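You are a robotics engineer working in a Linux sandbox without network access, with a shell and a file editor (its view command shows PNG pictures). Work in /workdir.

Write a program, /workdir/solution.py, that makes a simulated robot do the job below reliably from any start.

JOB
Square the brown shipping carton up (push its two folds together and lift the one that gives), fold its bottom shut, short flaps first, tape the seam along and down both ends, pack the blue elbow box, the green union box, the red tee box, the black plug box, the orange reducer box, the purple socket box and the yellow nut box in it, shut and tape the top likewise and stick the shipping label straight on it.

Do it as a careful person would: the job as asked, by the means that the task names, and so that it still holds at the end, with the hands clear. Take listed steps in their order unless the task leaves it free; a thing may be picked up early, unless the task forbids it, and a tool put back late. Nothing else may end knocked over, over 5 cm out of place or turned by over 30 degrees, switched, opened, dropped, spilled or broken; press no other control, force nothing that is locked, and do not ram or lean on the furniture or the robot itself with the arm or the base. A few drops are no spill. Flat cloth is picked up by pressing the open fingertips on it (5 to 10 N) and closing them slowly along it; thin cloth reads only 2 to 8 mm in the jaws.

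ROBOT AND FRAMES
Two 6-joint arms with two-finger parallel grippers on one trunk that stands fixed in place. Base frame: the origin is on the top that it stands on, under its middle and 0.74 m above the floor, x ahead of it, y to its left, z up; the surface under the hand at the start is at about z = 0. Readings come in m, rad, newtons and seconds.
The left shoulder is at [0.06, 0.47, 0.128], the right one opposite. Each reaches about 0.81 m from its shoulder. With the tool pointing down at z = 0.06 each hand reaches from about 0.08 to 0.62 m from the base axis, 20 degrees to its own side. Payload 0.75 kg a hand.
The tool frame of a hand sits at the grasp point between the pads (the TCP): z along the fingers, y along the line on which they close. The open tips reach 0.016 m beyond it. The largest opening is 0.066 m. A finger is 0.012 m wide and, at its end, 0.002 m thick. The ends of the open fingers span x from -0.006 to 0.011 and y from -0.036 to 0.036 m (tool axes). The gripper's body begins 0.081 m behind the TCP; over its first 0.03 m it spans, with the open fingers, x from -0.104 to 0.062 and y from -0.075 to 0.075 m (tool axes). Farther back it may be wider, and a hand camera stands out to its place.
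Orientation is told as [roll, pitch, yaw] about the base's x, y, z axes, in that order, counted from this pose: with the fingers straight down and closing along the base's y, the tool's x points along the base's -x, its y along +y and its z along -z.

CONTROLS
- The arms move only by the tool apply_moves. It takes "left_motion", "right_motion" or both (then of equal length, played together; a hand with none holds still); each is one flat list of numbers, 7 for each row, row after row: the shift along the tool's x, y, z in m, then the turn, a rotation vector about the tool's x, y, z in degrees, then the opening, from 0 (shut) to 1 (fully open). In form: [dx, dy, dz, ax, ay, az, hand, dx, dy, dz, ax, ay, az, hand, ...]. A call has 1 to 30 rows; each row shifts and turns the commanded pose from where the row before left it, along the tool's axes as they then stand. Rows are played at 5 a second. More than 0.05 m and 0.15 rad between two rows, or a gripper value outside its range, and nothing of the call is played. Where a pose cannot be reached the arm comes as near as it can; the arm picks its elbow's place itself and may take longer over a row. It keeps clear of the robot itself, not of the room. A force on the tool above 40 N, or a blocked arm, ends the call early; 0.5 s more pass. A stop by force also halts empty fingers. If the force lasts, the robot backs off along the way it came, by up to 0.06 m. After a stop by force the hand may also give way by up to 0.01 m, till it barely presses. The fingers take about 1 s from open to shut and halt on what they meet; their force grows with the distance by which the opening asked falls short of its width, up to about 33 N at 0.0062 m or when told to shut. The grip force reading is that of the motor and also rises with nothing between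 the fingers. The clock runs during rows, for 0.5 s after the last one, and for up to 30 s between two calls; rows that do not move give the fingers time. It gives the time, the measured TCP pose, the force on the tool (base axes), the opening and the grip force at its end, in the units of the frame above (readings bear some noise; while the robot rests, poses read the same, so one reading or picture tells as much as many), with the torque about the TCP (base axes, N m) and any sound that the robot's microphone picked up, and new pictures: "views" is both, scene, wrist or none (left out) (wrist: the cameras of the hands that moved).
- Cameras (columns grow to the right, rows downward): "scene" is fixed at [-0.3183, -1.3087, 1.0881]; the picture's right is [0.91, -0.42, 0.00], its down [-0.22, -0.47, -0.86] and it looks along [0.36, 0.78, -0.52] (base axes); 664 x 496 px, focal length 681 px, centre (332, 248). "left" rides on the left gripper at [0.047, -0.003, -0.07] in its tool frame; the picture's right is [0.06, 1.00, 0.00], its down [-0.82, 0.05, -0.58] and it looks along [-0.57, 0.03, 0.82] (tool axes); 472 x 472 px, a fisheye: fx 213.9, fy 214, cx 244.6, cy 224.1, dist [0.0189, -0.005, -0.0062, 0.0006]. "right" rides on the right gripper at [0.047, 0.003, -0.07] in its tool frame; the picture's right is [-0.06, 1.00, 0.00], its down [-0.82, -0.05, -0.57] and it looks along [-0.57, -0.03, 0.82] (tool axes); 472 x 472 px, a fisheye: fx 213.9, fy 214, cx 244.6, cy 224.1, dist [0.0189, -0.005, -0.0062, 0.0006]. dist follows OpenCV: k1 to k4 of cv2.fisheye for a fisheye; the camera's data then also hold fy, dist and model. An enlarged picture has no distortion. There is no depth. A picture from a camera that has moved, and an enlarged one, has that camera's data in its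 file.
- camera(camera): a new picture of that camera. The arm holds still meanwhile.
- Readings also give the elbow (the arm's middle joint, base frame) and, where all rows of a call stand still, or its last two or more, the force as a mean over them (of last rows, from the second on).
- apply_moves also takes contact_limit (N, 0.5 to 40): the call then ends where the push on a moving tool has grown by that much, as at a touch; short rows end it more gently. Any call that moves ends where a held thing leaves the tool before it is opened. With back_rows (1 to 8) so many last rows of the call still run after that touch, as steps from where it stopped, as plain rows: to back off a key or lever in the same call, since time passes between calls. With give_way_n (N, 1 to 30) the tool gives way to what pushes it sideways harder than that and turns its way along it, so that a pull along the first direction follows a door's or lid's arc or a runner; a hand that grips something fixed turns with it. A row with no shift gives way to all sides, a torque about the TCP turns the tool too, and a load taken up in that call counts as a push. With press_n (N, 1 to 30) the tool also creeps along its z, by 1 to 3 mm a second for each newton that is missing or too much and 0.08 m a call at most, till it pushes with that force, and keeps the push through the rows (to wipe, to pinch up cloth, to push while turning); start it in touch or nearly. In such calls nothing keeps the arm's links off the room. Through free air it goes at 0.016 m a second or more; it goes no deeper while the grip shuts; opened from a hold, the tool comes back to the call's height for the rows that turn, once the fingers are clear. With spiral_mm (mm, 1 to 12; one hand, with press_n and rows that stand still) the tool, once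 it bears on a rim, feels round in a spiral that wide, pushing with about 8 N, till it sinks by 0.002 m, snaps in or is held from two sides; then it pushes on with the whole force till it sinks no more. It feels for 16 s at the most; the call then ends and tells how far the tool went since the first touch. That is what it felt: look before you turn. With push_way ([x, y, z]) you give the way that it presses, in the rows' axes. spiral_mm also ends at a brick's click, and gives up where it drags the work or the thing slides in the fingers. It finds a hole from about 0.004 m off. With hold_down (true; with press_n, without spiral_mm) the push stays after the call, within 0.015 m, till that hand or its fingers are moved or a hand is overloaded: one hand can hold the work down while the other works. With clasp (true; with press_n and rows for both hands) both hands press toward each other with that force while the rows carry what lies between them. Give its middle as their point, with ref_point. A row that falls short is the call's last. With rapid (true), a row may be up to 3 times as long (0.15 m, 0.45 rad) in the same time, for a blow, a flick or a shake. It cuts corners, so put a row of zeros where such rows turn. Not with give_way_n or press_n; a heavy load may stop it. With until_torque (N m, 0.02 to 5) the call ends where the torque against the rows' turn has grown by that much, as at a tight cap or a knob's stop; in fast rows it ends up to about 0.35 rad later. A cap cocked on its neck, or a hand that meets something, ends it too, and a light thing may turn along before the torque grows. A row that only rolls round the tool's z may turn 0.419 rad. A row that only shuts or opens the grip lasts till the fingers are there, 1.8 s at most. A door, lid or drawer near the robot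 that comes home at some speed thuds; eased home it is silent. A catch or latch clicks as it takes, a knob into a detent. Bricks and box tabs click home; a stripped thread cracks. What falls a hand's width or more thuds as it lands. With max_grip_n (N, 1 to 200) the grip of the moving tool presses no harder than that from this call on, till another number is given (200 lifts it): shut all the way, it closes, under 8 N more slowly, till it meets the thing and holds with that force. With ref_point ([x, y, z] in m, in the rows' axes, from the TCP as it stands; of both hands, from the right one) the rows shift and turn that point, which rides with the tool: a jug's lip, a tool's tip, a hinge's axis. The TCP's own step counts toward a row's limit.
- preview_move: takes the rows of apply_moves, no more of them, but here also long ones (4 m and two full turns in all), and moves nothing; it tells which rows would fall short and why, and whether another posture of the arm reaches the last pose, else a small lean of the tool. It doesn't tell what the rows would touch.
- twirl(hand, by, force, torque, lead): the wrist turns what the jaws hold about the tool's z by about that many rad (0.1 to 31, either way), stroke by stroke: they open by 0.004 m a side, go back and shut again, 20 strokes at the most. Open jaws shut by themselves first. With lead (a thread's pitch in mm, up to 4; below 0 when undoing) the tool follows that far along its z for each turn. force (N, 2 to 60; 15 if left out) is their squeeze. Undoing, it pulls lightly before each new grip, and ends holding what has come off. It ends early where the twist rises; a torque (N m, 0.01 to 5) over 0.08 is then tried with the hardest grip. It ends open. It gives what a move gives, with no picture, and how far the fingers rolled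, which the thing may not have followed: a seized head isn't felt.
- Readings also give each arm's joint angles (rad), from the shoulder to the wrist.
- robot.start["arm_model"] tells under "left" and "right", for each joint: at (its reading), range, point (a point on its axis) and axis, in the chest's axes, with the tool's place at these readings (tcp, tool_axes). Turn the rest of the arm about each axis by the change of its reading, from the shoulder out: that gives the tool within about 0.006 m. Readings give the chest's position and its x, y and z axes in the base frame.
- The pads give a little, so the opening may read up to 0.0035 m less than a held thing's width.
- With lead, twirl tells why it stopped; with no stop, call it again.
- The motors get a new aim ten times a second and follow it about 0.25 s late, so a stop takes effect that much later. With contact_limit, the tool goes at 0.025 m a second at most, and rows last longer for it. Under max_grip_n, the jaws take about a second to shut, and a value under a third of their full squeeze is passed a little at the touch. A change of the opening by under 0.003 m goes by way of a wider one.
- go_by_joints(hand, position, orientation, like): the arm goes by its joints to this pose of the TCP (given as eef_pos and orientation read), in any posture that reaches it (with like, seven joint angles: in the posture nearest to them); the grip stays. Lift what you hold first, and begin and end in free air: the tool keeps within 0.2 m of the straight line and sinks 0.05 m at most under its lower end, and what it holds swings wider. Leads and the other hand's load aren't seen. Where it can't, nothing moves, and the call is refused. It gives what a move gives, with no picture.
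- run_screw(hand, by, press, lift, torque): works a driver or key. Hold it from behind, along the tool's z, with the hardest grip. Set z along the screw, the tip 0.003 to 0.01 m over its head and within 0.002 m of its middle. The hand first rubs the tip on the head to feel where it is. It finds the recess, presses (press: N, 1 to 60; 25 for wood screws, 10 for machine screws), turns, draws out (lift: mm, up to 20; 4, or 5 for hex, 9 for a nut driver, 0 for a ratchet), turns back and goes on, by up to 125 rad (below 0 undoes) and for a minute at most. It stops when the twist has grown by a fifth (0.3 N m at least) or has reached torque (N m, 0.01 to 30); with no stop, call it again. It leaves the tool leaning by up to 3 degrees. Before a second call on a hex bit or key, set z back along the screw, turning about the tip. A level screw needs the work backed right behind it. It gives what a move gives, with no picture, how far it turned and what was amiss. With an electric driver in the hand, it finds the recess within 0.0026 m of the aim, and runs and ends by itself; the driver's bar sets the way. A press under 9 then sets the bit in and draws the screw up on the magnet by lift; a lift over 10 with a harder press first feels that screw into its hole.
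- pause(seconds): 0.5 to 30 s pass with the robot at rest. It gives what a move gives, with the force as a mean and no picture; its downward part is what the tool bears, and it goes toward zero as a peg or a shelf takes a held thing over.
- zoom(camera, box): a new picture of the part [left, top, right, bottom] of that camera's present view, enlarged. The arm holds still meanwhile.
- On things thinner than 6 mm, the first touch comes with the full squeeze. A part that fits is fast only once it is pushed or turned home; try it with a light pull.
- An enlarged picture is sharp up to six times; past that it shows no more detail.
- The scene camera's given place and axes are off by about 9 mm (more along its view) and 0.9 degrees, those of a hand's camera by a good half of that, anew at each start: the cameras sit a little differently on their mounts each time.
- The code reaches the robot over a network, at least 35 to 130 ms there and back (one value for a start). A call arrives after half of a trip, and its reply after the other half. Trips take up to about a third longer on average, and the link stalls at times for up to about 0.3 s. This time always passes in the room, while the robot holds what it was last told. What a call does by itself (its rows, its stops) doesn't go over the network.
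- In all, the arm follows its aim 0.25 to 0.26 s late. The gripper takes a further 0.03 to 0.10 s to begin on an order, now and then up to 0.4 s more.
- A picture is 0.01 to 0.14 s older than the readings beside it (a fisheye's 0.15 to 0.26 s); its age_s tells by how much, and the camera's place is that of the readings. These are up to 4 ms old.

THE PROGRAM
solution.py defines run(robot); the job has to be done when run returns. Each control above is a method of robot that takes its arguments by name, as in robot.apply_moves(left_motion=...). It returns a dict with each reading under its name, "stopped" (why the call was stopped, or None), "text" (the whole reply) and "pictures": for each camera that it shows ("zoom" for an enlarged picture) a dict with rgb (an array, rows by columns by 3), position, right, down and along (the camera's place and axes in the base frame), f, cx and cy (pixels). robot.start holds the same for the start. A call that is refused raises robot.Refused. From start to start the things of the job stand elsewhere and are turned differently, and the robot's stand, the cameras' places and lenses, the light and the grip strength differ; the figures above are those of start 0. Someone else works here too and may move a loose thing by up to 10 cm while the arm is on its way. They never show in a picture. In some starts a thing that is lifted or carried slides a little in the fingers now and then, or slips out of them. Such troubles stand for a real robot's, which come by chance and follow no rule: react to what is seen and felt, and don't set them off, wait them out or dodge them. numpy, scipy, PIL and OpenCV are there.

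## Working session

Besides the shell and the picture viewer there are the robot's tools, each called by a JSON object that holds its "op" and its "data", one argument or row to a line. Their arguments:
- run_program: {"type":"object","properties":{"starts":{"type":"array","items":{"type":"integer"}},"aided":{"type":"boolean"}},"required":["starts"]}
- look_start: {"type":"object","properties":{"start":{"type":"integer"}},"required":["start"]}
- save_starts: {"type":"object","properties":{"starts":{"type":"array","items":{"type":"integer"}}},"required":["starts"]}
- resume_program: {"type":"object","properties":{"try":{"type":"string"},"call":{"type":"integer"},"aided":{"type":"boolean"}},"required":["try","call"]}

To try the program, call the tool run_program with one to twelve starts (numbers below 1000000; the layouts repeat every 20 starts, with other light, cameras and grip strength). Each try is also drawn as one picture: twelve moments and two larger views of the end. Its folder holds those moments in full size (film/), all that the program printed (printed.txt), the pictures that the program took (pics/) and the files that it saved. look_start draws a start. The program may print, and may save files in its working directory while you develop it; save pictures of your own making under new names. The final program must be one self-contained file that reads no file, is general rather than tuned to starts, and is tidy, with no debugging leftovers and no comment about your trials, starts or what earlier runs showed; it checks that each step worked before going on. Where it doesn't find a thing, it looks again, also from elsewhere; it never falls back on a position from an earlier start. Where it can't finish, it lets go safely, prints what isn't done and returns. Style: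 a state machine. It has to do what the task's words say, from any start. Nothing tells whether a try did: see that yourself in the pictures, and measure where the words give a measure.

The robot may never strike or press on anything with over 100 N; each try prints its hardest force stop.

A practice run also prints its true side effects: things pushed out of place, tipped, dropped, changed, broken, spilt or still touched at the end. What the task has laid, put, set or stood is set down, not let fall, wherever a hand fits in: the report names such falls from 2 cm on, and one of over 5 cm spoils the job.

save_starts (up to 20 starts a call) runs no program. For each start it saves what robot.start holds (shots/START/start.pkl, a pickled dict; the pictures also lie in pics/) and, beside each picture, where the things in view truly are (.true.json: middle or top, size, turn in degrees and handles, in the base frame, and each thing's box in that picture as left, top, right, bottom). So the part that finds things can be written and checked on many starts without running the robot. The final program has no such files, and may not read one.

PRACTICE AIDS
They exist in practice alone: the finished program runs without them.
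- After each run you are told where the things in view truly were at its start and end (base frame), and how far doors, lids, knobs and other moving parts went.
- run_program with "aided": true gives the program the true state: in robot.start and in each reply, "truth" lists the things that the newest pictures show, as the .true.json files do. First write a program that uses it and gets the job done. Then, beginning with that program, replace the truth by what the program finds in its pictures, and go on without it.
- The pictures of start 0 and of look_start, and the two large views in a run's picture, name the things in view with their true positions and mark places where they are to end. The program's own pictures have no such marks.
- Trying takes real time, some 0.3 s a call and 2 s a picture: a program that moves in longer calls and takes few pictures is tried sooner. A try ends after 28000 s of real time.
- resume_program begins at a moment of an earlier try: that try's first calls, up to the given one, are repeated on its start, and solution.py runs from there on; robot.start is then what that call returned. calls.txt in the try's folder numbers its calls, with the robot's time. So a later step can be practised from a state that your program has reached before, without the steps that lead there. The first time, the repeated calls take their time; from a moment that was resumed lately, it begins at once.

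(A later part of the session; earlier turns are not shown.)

```bash
cd /workdir; cat src/a_geometry.py src/b_arm.py src/c_things.py
```

```text
"""Set up, tape, pack, close and label a shipping carton with two arms.

The job is a state machine (class Job). It rests on three layers:
  Belief and Eyes  keep one Gaussian estimate of the things, the cameras' mounts and the
                   arms' reading errors, and refine it by fitting model edges to pictures;
  Arms             moves the true fingertips, and plans joint paths round all that is known;
  the skills       each do one piece of handwork and are checked by looking afterwards.
Lengths are in metres; angles in the skills are in degrees, elsewhere in radians.
"""
import collections
import itertools

import cv2
import numpy as np

cv2.setNumThreads(1)

DEG = np.pi / 180
X, Y, Z = np.eye(3)
FLAT = np.array([1.0, 1.0, 0.0])
HANDS = ("left", "right")
SIDE = {"left": 1, "right": -1}
OTHER = {"left": "right", "right": "left"}


class Trouble(Exception):
    """A step could not be done as planned."""


class Slipped(Trouble):
    """A thing has left the fingers."""

    def __init__(self, name):
        super().__init__(f"the {name} slipped out of the fingers")
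        self.name = name


class NoPath(Trouble):
    """The planner found no way between two postures."""


# ---------------------------------------------------------------- geometry

def norm(v):
    return float(np.linalg.norm(v))


def unit(v):
    v = np.asarray(v, float)
    return v / (np.linalg.norm(v, axis=-1, keepdims=True) + 1e-12)


def wrap(angle, period=2 * np.pi):
    return (angle + period / 2) % period - period / 2


def rot(vector):
    return cv2.Rodrigues(np.asarray(vector, float))[0]


def rotvec(R):
    return cv2.Rodrigues(np.ascontiguousarray(R))[0].ravel()


def turn(axis, angle):
    """Rotation about base axis 0, 1 or 2; an array of angles gives an array of matrices."""
    c, s = np.cos(angle), np.sin(angle)
    i, j = (axis + 1) % 3, (axis + 2) % 3
    R = np.zeros(np.shape(angle) + (3, 3))
    R[..., axis, axis] = 1
    R[..., i, i] = R[..., j, j] = c
    R[..., j, i], R[..., i, j] = s, -s
    return R


def cross(a, b):
    return np.array([a[1] * b[2] - a[2] * b[1], a[2] * b[0] - a[0] * b[2], a[0] * b[1] - a[1] * b[0]])


def frame(z, y):
    """Tool axes with the fingers along z, closing as nearly as possible along y."""
    z = unit(z)
    y = unit(y - z * (y @ z))
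    return np.column_stack([cross(y, z), y, z])


def heading(azimuth, pitch=0.0):
    """Unit vector of an azimuth and a downward pitch, both in degrees."""
    a, p = azimuth * DEG, pitch * DEG
    return np.array([np.cos(a) * np.cos(p), np.sin(a) * np.cos(p), -np.sin(p)])


def azimuth_of(v):
    return np.arctan2(v[1], v[0]) / DEG


def ramp(value, zero, one):
    return np.clip((value - zero) / (one - zero), 0, 1)


# ---------------------------------------------------------------- arm model

ELBOW_AT = np.array([0.0596, 0.0, 0.3])
UPPER_ARM, FOREARM, HAND_LENGTH = norm(ELBOW_AT), 0.3, 0.1997
ELBOW_BEND = np.arctan2(ELBOW_AT[0], ELBOW_AT[2])
JOINT_AXES = (2, 1, 1, 2, 1, 2)
JOINT_LOW = np.array([-3.054, -1.815, 0.035, -3.054, -1.832, -3.054])
JOINT_HIGH = np.array([3.054, 1.2217, 3.106, 3.054, 2.199, 3.054])
SHOULDER = {h: np.array([0.06, 0.47 * SIDE[h], 0.128]) for h in HANDS}
FINGERS_DOWN = np.diag([-1.0, 1.0, -1.0])
HALF_ROLL = np.diag([-1.0, -1.0, 1.0])
TIP = 0.016
FULL_OPENING = 0.066


def links(hand, q):
    """Elbow, wrist, TCP and the frame after each joint, for one posture or an array of them."""
    q = np.asarray(q, float)
    frames = [turn(2, q[..., 0])]
    for j in range(1, 6):
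        frames.append(frames[-1] @ turn(JOINT_AXES[j], q[..., j]))
    elbow = SHOULDER[hand] + frames[1] @ ELBOW_AT
    wrist = elbow + FOREARM * frames[2][..., 2]
    return elbow, wrist, wrist + HAND_LENGTH * frames[5][..., 2], frames


def forward(hand, q):
    _, _, tcp, frames = links(hand, q)
    return tcp, frames[5]


def postures(hand, p, R):
    """The two postures (wrist bent either way) that give a TCP pose; none if out of reach."""
    w = p - HAND_LENGTH * R[:, 2] - SHOULDER[hand]
    out, dist = np.hypot(w[0], w[1]), norm(w)
    if not 0.08 < dist < UPPER_ARM + FOREARM:
        return []
    bend = np.arccos((dist ** 2 - UPPER_ARM ** 2 - FOREARM ** 2) / (2 * UPPER_ARM * FOREARM))
    swing = np.arctan2(w[1], w[0])
    lift = (np.arctan2(out, w[2]) - ELBOW_BEND
            - np.arctan2(FOREARM * np.sin(bend), UPPER_ARM + FOREARM * np.cos(bend)))
    arm = [swing, lift, bend + ELBOW_BEND]
    M = (turn(2, swing) @ turn(1, lift + arm[2])).T @ R
    a, b, c = np.arctan2(M[1, 2], M[0, 2]), np.arccos(min(1, max(-1, M[2, 2]))), np.arctan2(M[2, 1], -M[2, 0])
    return [np.array(arm + [a, b, c]), np.array(arm + [wrap(a + np.pi), -b, wrap(c + np.pi)])]


def inverse(hand, p, R, near):
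    return min(postures(hand, p, R), key=lambda q: np.abs(q - near).sum(), default=None)


def joint_margin(q):
    return np.minimum(q - JOINT_LOW, JOINT_HIGH - q).min(axis=-1)


def gravity_torques(hand, q, load=0.0):
    elbow, wrist, tcp, frames = links(hand, q)
    R, shoulder = frames[5], SHOULDER[hand]
    masses = [(0.8, (shoulder + elbow) / 2, 1), (0.7, (elbow + wrist) / 2, 2),
              (0.9, wrist + R @ [-0.01, 0, 0.08], 5), (load, tcp + R @ [0.07, 0, -0.03], 5)]
    torques = np.zeros(6)
    for j, pivot in enumerate((shoulder, shoulder, elbow, wrist, wrist, wrist)):
        moment = sum(mass * (centre - pivot) for mass, centre, last in masses if last >= j)
        axis = frames[j][:, JOINT_AXES[j]]
        torques[j] = 9.81 * (moment[0] * axis[1] - moment[1] * axis[0])
    return torques


def joint_lag(torques, way):
    """How far the joints come to rest from their aim, by load and last direction of travel."""
    t = torques
    rising = np.array([-4, -4.3 + t[1], -6.5 + 0.83 * t[2], -5, -5.5 + 6 * t[4], -4.5])
    falling = np.array([4, 11.1 + 4.7 * t[1], 1.2 + 3.8 * t[2], 5, 5.8 + 6 * t[4], 4.2])
    return (rising * (1 + way) + falling * (1 - way)) / 2000


FINGER_BALLS = np.array([[0.004, 0.002, 0.010, 0.006], [0.004, 0.007, -0.008, 0.011],
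                         [0.004, 0.015, -0.032, 0.018], [0.004, 0.021, -0.06, 0.023]])
BODY_BALLS = np.array([[0, 0.055, -0.1, 0.021], [0, -0.055, -0.1, 0.021], [0, 0.02, -0.104, 0.025],
                       [0, -0.02, -0.104, 0.025], [0.044, 0, -0.088, 0.019], [-0.045, 0, -0.11, 0.027],
                       [-0.079, 0, -0.108, 0.026], [0, 0, -0.148, 0.037]])
UPPER_BALLS, ARM_BALLS, FINGERS, LOAD = 3, 10, slice(10, 18), slice(26, None)


def arm_balls(hand, q, opening, carried=()):
    """Balls (x, y, z, radius) that cover an arm, its hand and what it holds, for an array of postures."""
    elbow, wrist, tcp, frames = links(hand, np.atleast_2d(q))
    own = np.vstack([FINGER_BALLS, FINGER_BALLS * [1, -1, 1, 1], BODY_BALLS, *carried])
    apart = np.outer(np.r_[[0.5] * 4, [-0.5] * 4, np.zeros(len(own) - 8)], Y)
    local = own[:, :3] + np.reshape(opening, (-1, 1, 1)) * apart
    centres = [SHOULDER[hand] + t * frames[1][..., 2] for t in (0.09, 0.16, 0.23)]
    centres += [elbow + frames[1] @ [-0.04, side, 0] for side in (-0.022, 0.022)]
    centres += [elbow + t * (wrist - elbow) for t in np.linspace(0.12, 1, 5)]
    centres = np.concatenate([np.stack(centres, axis=1), tcp[:, None] + local @ frames[5].transpose(0, 2, 1)], axis=1)
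    radii = np.r_[0.03, 0.028, 0.028, 0.04, 0.04, 0.04, 0.033, 0.033, 0.036, 0.04, own[:, 3]]
    return np.concatenate([centres, np.broadcast_to(radii[:, None], centres.shape[:2] + (1,))], axis=2)


def ball_gaps(a, b):
    """Least gap between two sets of balls, per posture."""
    gaps = np.linalg.norm(a[:, :, None, :3] - b[:, None, :, :3], axis=3) - a[:, :, None, 3] - b[:, None, :, 3]
    return gaps.min(axis=(1, 2))


def read_pose(reply, hand):
    roll, pitch, yaw = reply[hand + "_orientation"]
    R = turn(2, yaw) @ turn(1, pitch) @ turn(0, roll) @ FINGERS_DOWN
    return np.array(reply[hand + "_eef_pos"], float), R


def read_joints(reply, hand):
    q = np.array(reply[hand + "_joint angles"], float)[[0, 1, 3, 4, 5, 6]]
    if hand == "left":
        q[[0, 3, 5]] *= -1
    return q


# ---------------------------------------------------------------- models of the things

class Solid:
    """A convex body between a lower and an upper outline, both counter-clockwise about its z."""

    def __init__(self, low, high, colour):
        low, high = np.array(low, float), np.array(high, float)
        k = len(low)
        i = np.arange(k)
        following = (i + 1) % k
        self.normals = np.vstack([unit(np.cross(low[following] - low, high - low)), -Z, Z])
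        self.offsets = (self.normals * np.vstack([low, low[0], high[0]])).sum(axis=1)
        self.corners = np.vstack([low, high])
        self.starts = np.vstack([low, low, high])
        self.ends = np.vstack([high, low[following], high[following]])
        self.faces = np.column_stack([np.r_[i, i, i], np.r_[(i - 1) % k, np.full(k, k), np.full(k, k + 1)]])
        self.drawn = np.ones(3 * k, bool)
        self.half = np.abs(self.corners).max(axis=0)
        self.colour = colour

    def hit(self, origin, rays):
        """How far each ray runs before it enters the solid (inf if it misses), and through which face."""
        slope = rays @ self.normals.T
        slope[np.abs(slope) < 1e-9] = 1e-9
        t = (self.offsets - self.normals @ origin) / slope
        entering = np.where(slope < 0, t, -np.inf)
        face = entering.argmax(axis=1)
        enter = entering[np.arange(len(rays)), face]
        leave = np.where(slope > 0, t, np.inf).min(axis=1)
        return np.where((enter < leave) & (enter > 0), enter, np.inf), face


def rectangle(x0, x1, y0, y1, z):
    return [(x0, y0, z), (x1, y0, z), (x1, y1, z), (x0, y1, z)]


def cuboid(x, y, z, colour, drawn=True):
    solid = Solid(*(rectangle(-x / 2, x / 2, -y / 2, y / 2, level) for level in (-z / 2, z / 2)), colour)
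    solid.drawn[:] = drawn
    return solid


def cylinder(radius, length, colour, sides=20):
    ring = radius * turn(2, np.arange(sides) * 2 * np.pi / sides)[:, :, 0]
    return Solid(ring - length / 2 * Z, ring + length / 2 * Z, colour)


def attitude(state):
    """Axes of a state that begins x, y, z, yaw, roll, pitch."""
    return turn(2, state[3]) @ turn(1, state[5]) @ turn(0, state[4])


def as_state(p, R):
    return np.r_[p, np.arctan2(R[1, 0], R[0, 0]), np.arctan2(R[2, 1], R[2, 2]), -np.arcsin(np.clip(R[2, 0], -1, 1))]


class Rigid:
    """Solids fixed to one another; the state is x, y, z, yaw, roll, pitch."""

    def __init__(self, *parts):
        self.solids = [solid for solid, _ in parts]
        self.places = np.array([place for _, place in parts], float)

    def place(self, state):
        R = attitude(state)
        return np.repeat(R[None], len(self.solids), axis=0), state[:3] + self.places @ R.T


LENGTH, WIDTH, CARD, FLAP = 0.22, 0.15, 0.004, 0.075
LONG_HINGE, SHORT_HINGE = 0.0507, 0.047
SKEW, UPPER, LOWER = 6, 7, 11
FRONT, RIGHT, BACK, LEFT = range(4)
ON_FLAPS, ON_BOTTOM, CARTON_FLOOR = LONG_HINGE + FLAP, LONG_HINGE + CARD / 2, 2 * CARD


class Carton:
    """Four hinged walls and eight flaps.

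    The state goes on with the angle between the front and the end walls, and the folds of the
    upper and the lower flaps (inward is positive) in the order front, right, back, left.
    The carton's x runs along the seam and its z toward the upper flaps.
    """

    def __init__(self):
        self.hinges = np.array([LONG_HINGE, SHORT_HINGE] * 2)
        walls = [cuboid(span, CARD, 2 * h, "card") for span, h in zip([LENGTH, WIDTH] * 2, self.hinges)]
        flaps = [cuboid(span, CARD, FLAP, "card") for span in [LENGTH, WIDTH - 0.006] * 2]
        self.solids = walls + flaps + flaps

    @staticmethod
    def folds(skew):
        across = WIDTH / 2 * np.array([np.cos(skew), np.sin(skew), 0])
        return np.array([i * LENGTH / 2 * X + j * across for i, j in ((-1, -1), (1, -1), (1, 1), (-1, 1))])

    def place(self, state):
        folds = self.folds(state[SKEW])
        following = folds[[1, 2, 3, 0]]
        along = unit(following - folds)
        inward = np.column_stack([-along[:, 1], along[:, 0], np.zeros(4)])
        middles = (folds + following) / 2 - CARD / 2 * inward
        axes, centres = [np.stack([along, inward, np.tile(Z, (4, 1))], axis=2)], [middles]
        for first, up in ((UPPER, 1), (LOWER, -1)):
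            c, s = np.cos(state[first:first + 4, None]), np.sin(state[first:first + 4, None])
            outward = c * up * Z + s * inward
            axes.append(np.stack([up * along, c * inward - s * up * Z, outward], axis=2))
            centres.append(middles + up * self.hinges[:, None] * Z + FLAP / 2 * outward)
        R = attitude(state)
        return R @ np.concatenate(axes), state[:3] + np.concatenate(centres) @ R.T


class Fingers:
    """A hand's two fingers in its tool frame; the state is the opening."""

    def __init__(self):
        self.solids = []
        for side in (1, -1):
            root, middle, end = ((x0, x1, *sorted((-0.001 * side, y * side))) for x0, x1, y in
                                 ((-0.022, 0.03, 0.055), (-0.008, 0.016, 0.021), (-0.0005, 0.009, 0.001)))
            front = Solid(rectangle(*middle, -0.02), rectangle(*end, 0.02), "black")
            rear = Solid(rectangle(*root, -0.025), rectangle(*middle, 0.025), "black")
            front.drawn[4:8] = rear.drawn[:] = False
            self.solids += [front, rear]

    @staticmethod
    def place(state):
        y = state[0] / 2 + 0.001
        return np.array([np.eye(3)] * 4), np.array([(0, s * y, TIP - back) for s in (1, -1) for back in (0.02, 0.065)])


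BOXES = ("blue", "green", "red", "black", "orange", "purple", "yellow")
BOX_SIZE = np.array([0.06, 0.042, 0.036])
FEEDER_SIZE, LABEL_ON_FEEDER = np.array([0.117, 0.1065, 0.073]), np.array([0, -0.026, 0.039])
LABEL_WIDTH, LABEL_LENGTH = 0.076, 0.114
ROLL, ROLLER = np.array([0.035, 0.0095, 0]), np.array([0.1415, -0.0495, 0])
ROLLER_RADIUS, GUN_WIDTH = 0.012, 0.058

MODELS = {name: Rigid((cuboid(*BOX_SIZE, name), (0, 0, 0))) for name in BOXES}
MODELS["carton"] = Carton()
MODELS["left fingers"] = MODELS["right fingers"] = Fingers()
FEEDER_BODY, SHEET = (cuboid(*FEEDER_SIZE, "slate"), (0, 0.0043, 0)), cuboid(LABEL_WIDTH, LABEL_LENGTH, 0.001, "paper")
MODELS["feeder"], MODELS["bare feeder"] = Rigid(FEEDER_BODY, (SHEET, LABEL_ON_FEEDER)), Rigid(FEEDER_BODY)
MODELS["label"] = Rigid((SHEET, (0, 0, 0)))
MODELS["leaflet"] = Rigid((cuboid(0.1, 0.42, 0.302, "", False), (0.05, 0, 0.156)),
                          (cuboid(0.001, 0.099, 0.067, "card"), (-0.001, -0.1025, 0.0505)),
                          (cuboid(0.001, 0.08, 0.045, "card", False), (-0.001, 0.1, 0.055)),
                          (cuboid(0.001, 0.05, 0.035, "card", False), (-0.001, 0.151, 0.224)))
MODELS["gun"] = Rigid((cuboid(0.1235, 0.024, 0.034, "red"), (-0.092, -0.017, 0)),
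                      (cylinder(0.053, 0.048, "tape"), ROLL),
                      (cylinder(0.037, 0.054, "red"), ROLL),
                      (cylinder(ROLLER_RADIUS, 0.052, "black", 12), ROLLER))

THINGS = ("carton", "gun", "feeder", "leaflet", *BOXES, "label", "bare feeder")
MASS = {"gun": 0.35, **dict.fromkeys(BOXES, 0.05)}
CARRIED_BALLS = {name: np.array([[-0.013, 0, 0, 0.029], [0.013, 0, 0, 0.029]]) for name in BOXES}
CARRIED_BALLS["label"] = np.array([[0, -0.025, -0.005, 0.04], [0, 0.015, -0.04, 0.045]])
CARRIED_BALLS["gun"] = np.array([[-0.138, -0.017, 0, 0.02], [-0.1, -0.017, 0, 0.02],
                                 *([*(ROLL + 0.024 * heading(azimuth)), 0.038] for azimuth in range(0, 360, 72)),
                                 [0.1, -0.025, 0, 0.028], *([*ROLLER[:2], z, 0.013] for z in (-0.016, 0.016))])


def fixture(centre, size, lean=0.0):
    return cuboid(*size, ""), turn(1, lean), np.array(centre, float)


POLE = [fixture((-0.082, 0, 0.36), (0.042, 0.042, 0.68), -0.273), fixture((0, 0, 0.045), (0.09, 0.09, 0.09))]
ARM_BASE = {h: [fixture(SHOULDER[h] - 0.043 * Z, (0.1, 0.1, 0.17)), fixture(SHOULDER[h] - 0.11 * Z, (0.19, 0.19, 0.036)),
                fixture(SHOULDER[h] - [0.14, 0, 0.088], (0.14, 0.11, 0.08))] for h in HANDS}
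FIXTURES = POLE + ARM_BASE["left"] + ARM_BASE["right"]
```

```bash
cd /workdir; cat src/d_belief.py src/f_arms.py
```

```text
# ---------------------------------------------------------------- estimate

OFFSET, FLEX, DRIFT, BASE, MOUNT = (slice(6 * i, 6 * i + 6) for i in range(5))
ARM_SPREAD = np.r_[np.array([1, 1, 1, 2.5, 2, 2]) * DEG, 0, 0.002, 0.003, 0.01, 0.01, 0.01,
                   np.array([0.08, 0.08, 0.1, 0.15, 0.15, 0.15]) * DEG,
                   [0.5 * DEG] * 3, [0.004] * 3, [0.4 * DEG] * 3, [0.0035] * 3]
CAMERA_AT = {h: np.array([0.047, -0.003 * SIDE[h], -0.0695]) for h in HANDS}
CAMERA_AXES = {h: frame([-0.574, 0.0344 * SIDE[h], 0.818], [-0.819, 0.049 * SIDE[h], -0.575]) for h in HANDS}


def twists(axes, points):
    """Columns (spin, shift at the origin) for turning about each axis through its point."""
    return np.vstack([np.transpose(axes), np.cross(points, axes).T])


def free_twists(R, p):
    """Columns for turning about, and then shifting along, the axes R at the point p."""
    return np.hstack([twists(R.T, np.tile(p, (3, 1))), np.vstack([np.zeros((3, 3)), R])])


class Belief:
    """One Gaussian over the things' states, the arms' reading errors and the cameras' mounts."""

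    def __init__(self):
        self.mean, self.cov, self.slot = np.zeros(0), np.zeros((0, 0)), {}
        self.holder = {}
        self.load = {h: 0.0 for h in HANDS}
        self.read = {h: np.zeros(6) for h in HANDS}
        self.absent = set()
        for name in THINGS:
            size = LOWER + 4 if name == "carton" else 6
            self.set(name, np.zeros(size), np.zeros(size))
        self.absent = set(THINGS)
        for h in HANDS:
            self.set(h, np.zeros(len(ARM_SPREAD)), ARM_SPREAD)
            self.set(h + " fingers", [FULL_OPENING], [0.0003])
            self.holder[h + " fingers"] = h
        self.set("scene", np.zeros(6), [0.8 * DEG] * 3 + [0.009] * 3)

    def __getitem__(self, name):
        return self.mean[self.slot[name]]

    def __contains__(self, name):
        return name in self.slot and name not in self.absent

    def things(self):
        return [name for name in self.slot if name in MODELS and name not in self.absent]

    def set(self, name, values, spread, first=0):
        """Start a state (or its entries from first on) afresh."""
        if name not in self.slot:
            self.slot[name] = slice(len(self.mean), len(self.mean) + len(values))
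            self.mean, self.cov = np.pad(self.mean, (0, len(values))), np.pad(self.cov, (0, len(values)))
        self.absent.discard(name)
        i = self.slot[name].start + first + np.arange(len(values))
        self.mean[i] = values
        self.cov[i, :] = self.cov[:, i] = 0
        self.cov[i, i] = np.square(spread)

    def loosen(self, name, spread, first=0):
        i = self.slot[name].start + first + np.arange(len(spread))
        self.cov[i, i] += np.square(spread)

    def stretch(self, name, direction):
        """Allow for one more unknown change, which moves the first entries of a state together."""
        i = self.slot[name].start + np.arange(len(direction))
        self.cov[np.ix_(i, i)] += np.outer(direction, direction)

    def tie(self, name, eye, twists):
        """A thing found on the bench in one picture is off by as much as that picture's camera."""
        p, i = self[name][:3], self.slot[name].start + np.arange(4)
        shift, sight = np.cross(twists[:3].T, p).T + twists[3:], p - eye
        G = np.vstack([shift - np.outer(sight / min(sight[2], -0.3 * norm(sight)), shift[2]), twists[2]]) * [[1], [1], [0], [1]]
        shared = G @ self.cov
        self.cov[i, :] += shared
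        self.cov[:, i] += shared.T
        self.cov[np.ix_(i, i)] += shared @ G.T

    def take_up(self, name, hand, spread):
        """From now on a thing's state is told in a hand's tool frame."""
        (p, R), (tool_p, tool_R) = self.pose(name), self.tool(hand)
        self.set(name, as_state((p - tool_p) @ tool_R, tool_R.T @ R), spread)
        self.holder[name], self.load[hand] = hand, MASS.get(name, 0.0)

    def let_go(self, name, spread):
        self.set(name, as_state(*self.pose(name)), spread)
        self.load[self.holder.pop(name)] = 0.0

    def held_by(self, hand):
        return next((name for name, holder in self.holder.items() if holder == hand and name in THINGS), None)

    def spread(self, name):
        return np.sqrt(np.diag(self.cov)[self.slot[name]])

    def note_posture(self, hand, q):
        """The part of an arm's error that no model explains fades as its joints travel."""
        keep = np.exp(-np.abs(q - self.read[hand]).sum() / 1.5)
        i = np.arange(len(self.mean))[self.slot[hand]][DRIFT]
        self.mean[i] *= keep
        self.cov[i, :] *= keep
        self.cov[:, i] *= keep
        self.cov[i, i] += (1 - keep ** 2) * ARM_SPREAD[DRIFT] ** 2
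        self.read[hand] = q

    def joint_error(self, hand, q):
        """True minus read joint angles."""
        e = self[hand]
        return e[OFFSET] + e[FLEX] * gravity_torques(hand, q, self.load[hand]) + e[DRIFT]

    def base(self, hand):
        """Turn and shift that take the arm's nominal place to its true one."""
        e = self[hand][BASE]
        R = rot(e[:3])
        return R, SHOULDER[hand] + e[3:] - R @ SHOULDER[hand]

    def true_joints(self, hand):
        return self.read[hand] + self.joint_error(hand, self.read[hand])

    def tool(self, hand):
        """The true pose of a TCP."""
        p, R = forward(hand, self.true_joints(hand))
        base_R, base_p = self.base(hand)
        return base_R @ p + base_p, base_R @ R

    def tool_twists(self, hand):
        """How the true tool moves with every entry of the estimate."""
        elbow, wrist, _, frames = links(hand, self.true_joints(hand))
        joints = twists([F[:, k] for F, k in zip(frames, JOINT_AXES)], [SHOULDER[hand]] * 2 + [elbow] + [wrist] * 3)
        J = np.zeros((6, len(self.mean)))
        own = J[:, self.slot[hand]]
        own[:, OFFSET] = own[:, DRIFT] = joints
        own[:, FLEX] = joints * gravity_torques(hand, self.read[hand], self.load[hand])
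        own[:, BASE] = free_twists(np.eye(3), SHOULDER[hand])
        return J

    def parts(self, name, state=None):
        """Axes and centres of a thing's solids in the base frame."""
        axes, centres = MODELS[name].place(self[name] if state is None else state)
        if name in self.holder:
            p, R = self.tool(self.holder[name])
            return R @ axes, p + centres @ R.T
        return axes, centres

    def pose(self, name):
        p, R = self[name][:3].copy(), attitude(self[name])
        if name in self.holder:
            tool_p, tool_R = self.tool(self.holder[name])
            return tool_p + tool_R @ p, tool_R @ R
        return p, R

    def solids(self, names):
        return [part for name in names for part in zip(MODELS[name].solids, *self.parts(name))]

    def snapshot(self):
        return self.mean.copy(), self.cov.copy()

    def restore(self, snapshot):
        self.mean, self.cov = snapshot[0].copy(), snapshot[1].copy()


# ---------------------------------------------------------------- moving the arms

Pose = collections.namedtuple("Pose", "p R opening", defaults=(None, None, None))
TIP_AT = np.array([0.003, 0, TIP])
GUN_FLATNESS = 0.8  # carried flatter than this, the gun twists out of true by its own weight


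def tip_pose(point, R, opening=None):
    """The pose that brings the middle of the fingertips to a point."""
    return Pose(point - R @ TIP_AT, R, opening)


def between(a, b, t):
    return Pose(a.p + t * (b.p - a.p), a.R @ rot(t * rotvec(a.R.T @ b.R)), b.opening)


def steps_between(a, b, step, angle):
    return max(1, int(np.ceil(max(norm(b.p - a.p) / step, norm(rotvec(a.R.T @ b.R)) / angle) - 1e-6)))


def joint_leg(a, b, step):
    """Postures from a to b; where the wrist straightens, it alone moves, since its roll is not defined there."""
    corners = [a, b]
    if a[4] * b[4] < 0:
        straight, bend = a + (b - a) * a[4] / (a[4] - b[4]), np.eye(6)[4] * np.sign(a[4])
        corners = [a, straight + min(0.2, abs(a[4])) * bend, straight - min(0.2, abs(b[4])) * bend, b]
    parts = [np.linspace(u, v, int(np.abs((v - u) * [2, 2, 1.7, 0.9, 1, 0.7]).max() / step) + 2)[1:]
             for u, v in zip(corners, corners[1:])]
    return np.vstack(parts)


class Room:
    """What one arm has to keep clear of."""

    def __init__(self, arms, hand, ignore=(), touch=(), other=True):
        """Things, or (thing, part) pairs, can be ignored; those to touch concern all but the fingers and their load."""
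        belief, self.hand = arms.belief, hand
        self.opening = max(arms.opening[hand], arms.width(hand))
        self.carried, self.base = arms.carried(hand), belief.base(hand)
        solids, self.touched = ARM_BASE[hand] + ARM_BASE[OTHER[hand]] + POLE + arms.keep_out, []
        for name in belief.things():
            if name not in belief.holder and name not in ignore:
                own = [solid for i, solid in enumerate(belief.solids([name])) if (name, i) not in ignore]
                self.touched += range(len(solids), len(solids) + len(own)) if name in touch else []
                solids = solids + own
        self.halves = np.array([solid.half for solid, _, _ in solids])
        self.axes = np.hstack([R for _, R, _ in solids])
        self.origins = np.concatenate([p @ R for _, R, p in solids])
        self.walls, self.has_gun = arms.walls, belief.held_by(hand) == "gun"
        self.other = arms.balls(OTHER[hand])[None] if other else None

    def balls(self, q, opening=None):
        balls = arm_balls(self.hand, q, self.opening if opening is None else opening, self.carried)
        balls[..., :3] = balls[..., :3] @ self.base[0].T + self.base[1]
        return balls

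    def gaps(self, q, opening=None, on_bench=False):
        """The least free space round the arm in each of an array of true postures."""
        balls = self.balls(q, opening)
        centres, radii = balls[..., :3], balls[..., 3]
        outside = np.abs(centres @ self.axes - self.origins).reshape(*radii.shape, -1, 3) - self.halves
        gaps = np.linalg.norm(np.maximum(outside, 0), axis=3) + np.minimum(outside.max(axis=3), 0) - radii[..., None]
        gaps[:, :UPPER_BALLS, :len(ARM_BASE[self.hand])] = 1
        gaps[:, :, :2 * len(ARM_BASE[self.hand]) + len(POLE)] -= 0.008
        gaps[:, FINGERS, self.touched] = gaps[:, LOAD, self.touched] = 1
        above = centres[..., 2] - radii
        if on_bench:
            above[:, FINGERS] = above[:, LOAD] = 1
        least = [gaps.min(axis=(1, 2)), above.min(axis=1),
                 ((self.walls - centres[..., :2]).min(axis=2) - radii).min(axis=1),
                 ball_gaps(balls[:, :ARM_BALLS - 2], balls[:, ARM_BALLS:])]
        if self.has_gun and not on_bench:
            flatness = np.abs(unit(centres[:, -1] - centres[:, -2])[:, 2])
            least.append(0.022 + 0.15 * (GUN_FLATNESS - flatness))
        if self.other is not None:
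            least.append(ball_gaps(balls, self.other))
        return np.min(least, axis=0)

    def route(self, start, goal, rng):
        """Corners of a clear path in joint space (a two-sided random tree, then shortened), or None."""
        end_gaps = self.gaps(np.array([start, goal]))

        def clear(a, b):
            q = joint_leg(a, b, 0.07)
            needed = np.minimum.reduce([np.full(len(q), 0.022)] + [
                gap - 0.002 + 0.03 * np.abs(q - end).max(axis=1) for end, gap in zip((start, goal), end_gaps)])
            return all((self.gaps(q[k::3]) >= needed[k::3]).all() for k in range(min(3, len(q))))

        def branch(tree, k):
            return (branch(tree, tree[k][1]) if k else []) + [tree[k][0]]

        def nearest(tree, q):
            return int(np.argmin([np.abs(node - q).sum() for node, _ in tree]))

        if clear(start, goal):
            return [start, goal]
        trees = [[(start, 0)], [(goal, 0)]]
        for k in range(700):
            tree, far = trees[k % 2], trees[1 - k % 2]
            aim = start + (goal - start) * rng.random() + rng.normal(size=6) * [0.5, 0.4, 0.4, 0.7, 0.7, 0.9] * (0.6 + k / 250)
            parent = nearest(tree, aim)
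            stride = aim - tree[parent][0]
            q = tree[parent][0] + stride * min(1, rng.choice([0.25, 0.6, 1.5]) / np.abs(stride).max())
            if joint_margin(q) < 0.08 or q[2] < 0.35 or abs(q[4]) < 0.2 or not clear(tree[parent][0], q):
                continue
            tree.append((q, parent))
            joint = nearest(far, q)
            if clear(q, far[joint][0]):
                path = branch(tree, len(tree) - 1) + branch(far, joint)[::-1]
                return self.shorten(path[::-1] if k % 2 else path, clear)
        return None

    @staticmethod
    def shorten(path, clear):
        short, i = [path[0]], 0
        while i < len(path) - 1:
            i = next(j for j in range(len(path) - 1, i, -1) if j == i + 1 or clear(path[i], path[j]))
            short.append(path[i])
        for _ in range(2):
            for i in range(1, len(short) - 1):
                q = (2 * short[i] + short[i - 1] + short[i + 1]) / 4
                if abs(q[4]) > 0.2 and clear(short[i - 1], q) and clear(q, short[i + 1]):
                    short[i] = q
        return short


Choice = collections.namedtuple("Choice", "score start postures openings option")


class Arms:
    """Moves the true hands: the reading errors and the joints' lag are allowed for."""

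    def __init__(self, robot, belief):
        self.robot, self.belief, self.reply = robot, belief, robot.start
        self.rng = np.random.default_rng(0)
        self.walls, self.keep_out = np.array([0.665, 0.585]), []
        self.opening = {h: min(FULL_OPENING, self.reply[h + "_width"]) for h in HANDS}
        self.command, self.aim, self.way, self.adrift = {}, {}, {}, set()
        self.heard, self.held_width = "", {}
        self.take(self.reply)
        for h in HANDS:
            self.start_from_reading(h)

    def take(self, reply):
        self.reply = {k: v for k, v in reply.items() if k != "pictures"}
        self.heard += reply.get("text") or ""
        for h in HANDS:
            joints = read_joints(reply, h)
            exact = inverse(h, *read_pose(reply, h), joints)
            self.belief.note_posture(h, joints if exact is None or np.abs(exact - joints).max() > 0.02 else exact)
            self.belief.set(h + " fingers", [max(0, reply[h + "_width"])], [0.0003])

    def settle(self, hand, picture):
        """A hand camera's picture tells where the arm has come to rest."""
        R = frame(picture["along"], np.array(picture["down"], float)) @ CAMERA_AXES[hand].T
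        q = inverse(hand, np.array(picture["position"]) - R @ CAMERA_AT[hand], R, self.belief.read[hand])
        if q is not None and np.abs(q - self.belief.read[hand]).max() < 0.2:
            self.belief.note_posture(hand, q)

    def start_from_reading(self, hand):
        self.command[hand] = read_pose(self.reply, hand)
        self.aim[hand], self.way[hand] = self.belief.read[hand].copy(), np.zeros(6)
        self.adrift.add(hand)

    def width(self, hand):
        return self.reply[hand + "_width"]

    def posture(self, hand):
        """The true posture that an arm aims at."""
        return self.aim[hand] + self.belief.joint_error(hand, self.aim[hand])

    def pose_of(self, hand, q):
        p, R = forward(hand, q)
        base_R, base_p = self.belief.base(hand)
        return Pose(base_R @ p + base_p, base_R @ R, self.opening[hand])

    def pose(self, hand):
        return self.pose_of(hand, self.posture(hand))

    def held_back(self, hand):
        """Where the TCP is less where it aims: a few millimetres in free air, more against something."""
        return forward(hand, self.belief.read[hand])[0] - forward(hand, self.aim[hand])[0]

    def postures_for(self, hand, pose):
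        base_R, base_p = self.belief.base(hand)
        return postures(hand, (pose.p - base_p) @ base_R, base_R.T @ pose.R)

    def solve(self, hand, pose, near):
        q = min(self.postures_for(hand, pose), key=lambda q: np.abs(q - near).sum(), default=None)
        return None if q is None or np.abs(q - near).max() > 1.6 else q

    def carried(self, hand):
        """Balls round what a hand holds, in its tool frame."""
        balls = []
        for name, holder in self.belief.holder.items():
            if holder == hand and name in CARRIED_BALLS:
                state, own = self.belief[name], CARRIED_BALLS[name]
                balls.append(np.column_stack([state[:3] + own[:, :3] @ attitude(state).T, own[:, 3]]))
        return balls

    def balls(self, hand):
        balls = arm_balls(hand, self.belief.true_joints(hand), self.width(hand), self.carried(hand))[0]
        base_R, base_p = self.belief.base(hand)
        balls[:, :3] = balls[:, :3] @ base_R.T + base_p
        return balls

    def limit_margin(self, hand, q):
        """Room to the joints' limits and to a stretched elbow, for true postures."""
        q = np.atleast_2d(q) - self.belief[hand][OFFSET]
        return min(joint_margin(q).min(), q[:, 2].min() - 0.3)

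    def rate(self, hand, options, room, least=0.001):
        """All usable ways to play one of the options (cost, poses, ...), the best first."""
        choices, here = [], self.posture(hand)
        for option in options:
            cost, poses = option[:2]
            openings = np.array([pose.opening or 0.0 for pose in poses])
            if self.belief.held_by(hand):
                openings = np.maximum(openings, self.width(hand))
            for start in self.postures_for(hand, poses[0]):
                path = [start]
                for pose in poses[1:]:
                    path.append(self.solve(hand, pose, path[-1]))
                    if path[-1] is None:
                        break
                else:
                    path = np.array(path)
                    margin = min(self.limit_margin(hand, path), np.abs(path[:, 4]).min() - 0.06)
                    gap = room.gaps(path, openings, on_bench=True).min() if margin > 0.03 else -1
                    if gap > least:
                        score = min(margin / 0.2, gap / 0.02, 1) - cost - 0.01 * np.abs(start - here).sum()
                        choices.append(Choice(score, start, path, openings, option))
        return sorted(choices, key=lambda choice: -choice.score)

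    def choose(self, options, ignore=(), touch=(), other=True):
        """The best choice for each hand that has options; two hands' poses are paired off and must stay apart."""
        rooms = {h: Room(self, h, ignore, touch, other=other and len(options) == 1) for h in options}
        choices = {h: self.rate(h, options[h], rooms[h])[:10] for h in options}
        for h in options:
            if not choices[h]:
                raise Trouble(f"the {h} arm has no way to do this")
        if len(options) == 1:
            return {h: choices[h][0] for h in options}
        pairs, solid = [], slice(LOAD.start if "label" in self.belief.holder else None)
        for pair in itertools.product(*(choices[h] for h in HANDS)):
            gap = ball_gaps(*(rooms[h].balls(c.postures, c.openings)[:, solid] for h, c in zip(HANDS, pair))).min()
            if gap > 0:
                scores = [c.score for c in pair]
                pairs.append((min(scores) + 0.3 * max(scores) + 0.6 * min(1, gap / 0.015), pair))
        if not pairs:
            raise Trouble("the arms have no way to do this together")
        return dict(zip(HANDS, max(pairs, key=lambda scored: scored[0])[1]))

    def play(self, plans, **options):
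        """Run rows of (true posture, opening) for one or both hands. Tells whether they ran to their end."""
        count = max(len(plan) for plan in plans.values())
        rows, ways = [], {h: self.way[h] for h in plans}
        last = {h: (Pose(*self.command[h]), self.aim[h]) for h in plans}
        for k in range(count):
            row = {}
            for h, plan in plans.items():
                q, opening = plan[min(k, len(plan) - 1)]
                aim = q - self.belief.joint_error(h, q - self.belief[h][OFFSET])
                ways[h] = np.clip(ways[h] + (aim - last[h][1]) / 0.002, -1, 1)
                lag = joint_lag(gravity_torques(h, aim, self.belief.load[h]), ways[h])
                row[h] = Pose(*forward(h, aim - lag), opening), aim, ways[h]
            parts = max(steps_between(last[h][0], row[h][0], 0.047, 0.145) for h in plans)
            rows += [{h: (between(last[h][0], row[h][0], i / parts), *row[h][1:]) for h in plans}
                     for i in range(1, parts + 1)]
            last = row
        for first in range(0, len(rows), 30):
            motions = {h + "_motion": [] for h in plans}
            for row in rows[first:first + 30]:
                for h, (pose, self.aim[h], self.way[h]) in row.items():
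                    p, R = self.command[h]
                    numbers = np.r_[(pose.p - p) @ R, rotvec(R.T @ pose.R) / DEG, np.clip(pose.opening / FULL_OPENING, 0, 1)]
                    motions[h + "_motion"] += np.round(numbers, 7).tolist()
                    self.command[h], self.opening[h] = pose[:2], pose.opening
            self.take(self.robot.apply_moves(views="none", **motions, **options))
            astray = [h for h in plans if norm(self.held_back(h)) > 0.06
                      or np.abs(self.belief.read[h] - self.aim[h]).max() > 0.6]
            if self.reply["stopped"] or astray:
                for h in plans:
                    self.start_from_reading(h)
                self.check_loads()
                return False
        self.check_loads()
        return True

    def hold(self, name, hand, spread):
        self.belief.take_up(name, hand, spread)
        self.held_width[hand] = self.width(hand)

    def check_loads(self):
        for h in HANDS:
            name = self.belief.held_by(h)
            if name and self.width(h) < self.held_width[h] - 0.012:
                raise Slipped(name)

    def follow(self, step=0.02, must=True, **paths):
        """Move on straight lines through true poses; both hands' lists are played stage by stage together."""
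        now = {h: self.pose(h) for h in paths}
        near = {h: self.posture(h) for h in paths}
        plans = {h: [] for h in paths}
        for stage in itertools.zip_longest(*paths.values(), fillvalue=Pose()):
            goals = {h: Pose(*(old if new is None else new for old, new in zip(now[h], pose)))
                     for h, pose in zip(paths, stage)}
            count = max(steps_between(now[h], goals[h], step, 0.04 + 3.5 * step) for h in paths)
            for h in paths:
                for i in range(1, count + 1):
                    pose = between(now[h], goals[h], i / count)
                    near[h] = self.solve(h, pose, near[h])
                    if near[h] is None or joint_margin(near[h] - self.belief[h][OFFSET]) < 0.012:
                        raise Trouble(f"the {h} arm cannot follow the path")
                    plans[h].append((near[h], pose.opening))
            now = goals
        done = self.play(plans)
        if must and not done:
            raise Trouble("a move was stopped: " + str(self.reply["stopped"]))
        return done

    def grip(self, **openings):
        self.play({h: [(self.posture(h), opening)] * 2 for h, opening in openings.items()})

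    def pause(self, seconds):
        self.take(self.robot.pause(seconds=seconds))

    def regain(self, hand):
        """After a stop the robot's own aim is not known exactly; this sets it anew."""
        q = self.aim[hand]
        p, R = forward(hand, q - joint_lag(gravity_torques(hand, q, self.belief.load[hand]), np.zeros(6)))
        state = as_state(p, R @ FINGERS_DOWN)
        like = np.insert(q * ([-1, 1, 1, -1, 1, -1] if hand == "left" else 1), 2, 0)
        try:
            self.take(self.robot.go_by_joints(hand=hand, position=p.tolist(), orientation=state[[4, 5, 3]].tolist(),
                                              like=like.tolist()))
        except self.robot.Refused:
            return
        self.command[hand] = p, R
        self.adrift.discard(hand)
        if self.reply["stopped"]:
            self.start_from_reading(hand)

    def rows_along(self, hand, path, pace):
        dense = np.vstack([path[:1]] + [joint_leg(a, b, 0.02) for a, b in zip(path, path[1:])])
        elbow, _, tcp, frames = links(hand, dense)
        turned = np.linalg.norm(np.diff(frames[5], axis=0), axis=(1, 2)) / np.sqrt(2)
        effort = np.max([np.linalg.norm(np.diff(tcp, axis=0), axis=1) / 0.04, turned / 0.135,
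                         np.abs(np.diff(dense, axis=0)).max(axis=1) / 0.19], axis=0) / pace
        clock = np.r_[0, np.cumsum(effort)]
        count = int(clock[-1]) + 2
        speed = np.minimum(1, np.minimum(np.arange(count), np.arange(count)[::-1]) * 0.6 + 0.5)
        times = np.cumsum(speed) / speed.sum() * clock[-1]
        return np.column_stack([np.interp(times, clock, column) for column in dense.T])

    def travel(self, pace=1.0, ignore=(), **goals):
        """Bring one or both arms to true postures by planned paths that touch nothing."""
        for attempt in range(3):
            for h in goals:
                if h in self.adrift and Room(self, h, ignore).gaps(self.posture(h))[0] > 0.012:
                    self.regain(h)
            if all(self.run_plan(plan) for plan in self.plan(goals, pace, ignore)):
                short = [h for h in goals if norm(self.held_back(h)) > 0.012 + 0.03 * self.belief.load[h]]
                if not short:
                    return
                for h in short:
                    self.start_from_reading(h)
        raise Trouble("an arm did not arrive")

    def run_plan(self, plan):
        """Play rows of postures. Arms that meet something go back a little the way they came."""
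        plan = {h: np.vstack([self.posture(h), rows]) for h, rows in plan.items()}
        done = self.play({h: [(q, self.opening[h]) for q in rows[1:]] for h, rows in plan.items()})
        stopped = self.reply["stopped"]
        if stopped:
            reached = {h: np.abs(rows - self.posture(h)).sum(axis=1).argmin() for h, rows in plan.items()}
            self.play({h: [(q, self.opening[h]) for q in plan[h][:max(k, 1)][::-1][:4]] for h, k in reached.items()})
            if "upper arm" in stopped:
                self.walls[1] -= 0.01
            raise Trouble("an arm met something on its way")
        return done

    def plan(self, goals, pace, ignore):
        """Rows for the arms in turn, or for both at once where they stay well apart."""
        for order in itertools.permutations(goals):
            plans, rooms = {}, {}
            for h in order:
                rooms[h] = Room(self, h, ignore)
                if plans:
                    rooms[h].other = rooms[OTHER[h]].balls(goals[OTHER[h]])
                path = rooms[h].route(self.posture(h), goals[h], self.rng)
                if path is None:
                    break
                plans[h] = self.rows_along(h, np.array(path), pace)
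            else:
                if len(plans) == 2:
                    k = np.arange(max(len(rows) for rows in plans.values()))
                    gaps = ball_gaps(*(rooms[h].balls(plans[h][np.minimum(k, len(plans[h]) - 1)]) for h in HANDS))
                    if gaps.min() >= min(0.04, gaps[0], gaps[-1]):
                        return [plans]
                return [{h: plans[h]} for h in order]
        raise NoPath("no clear path")
```

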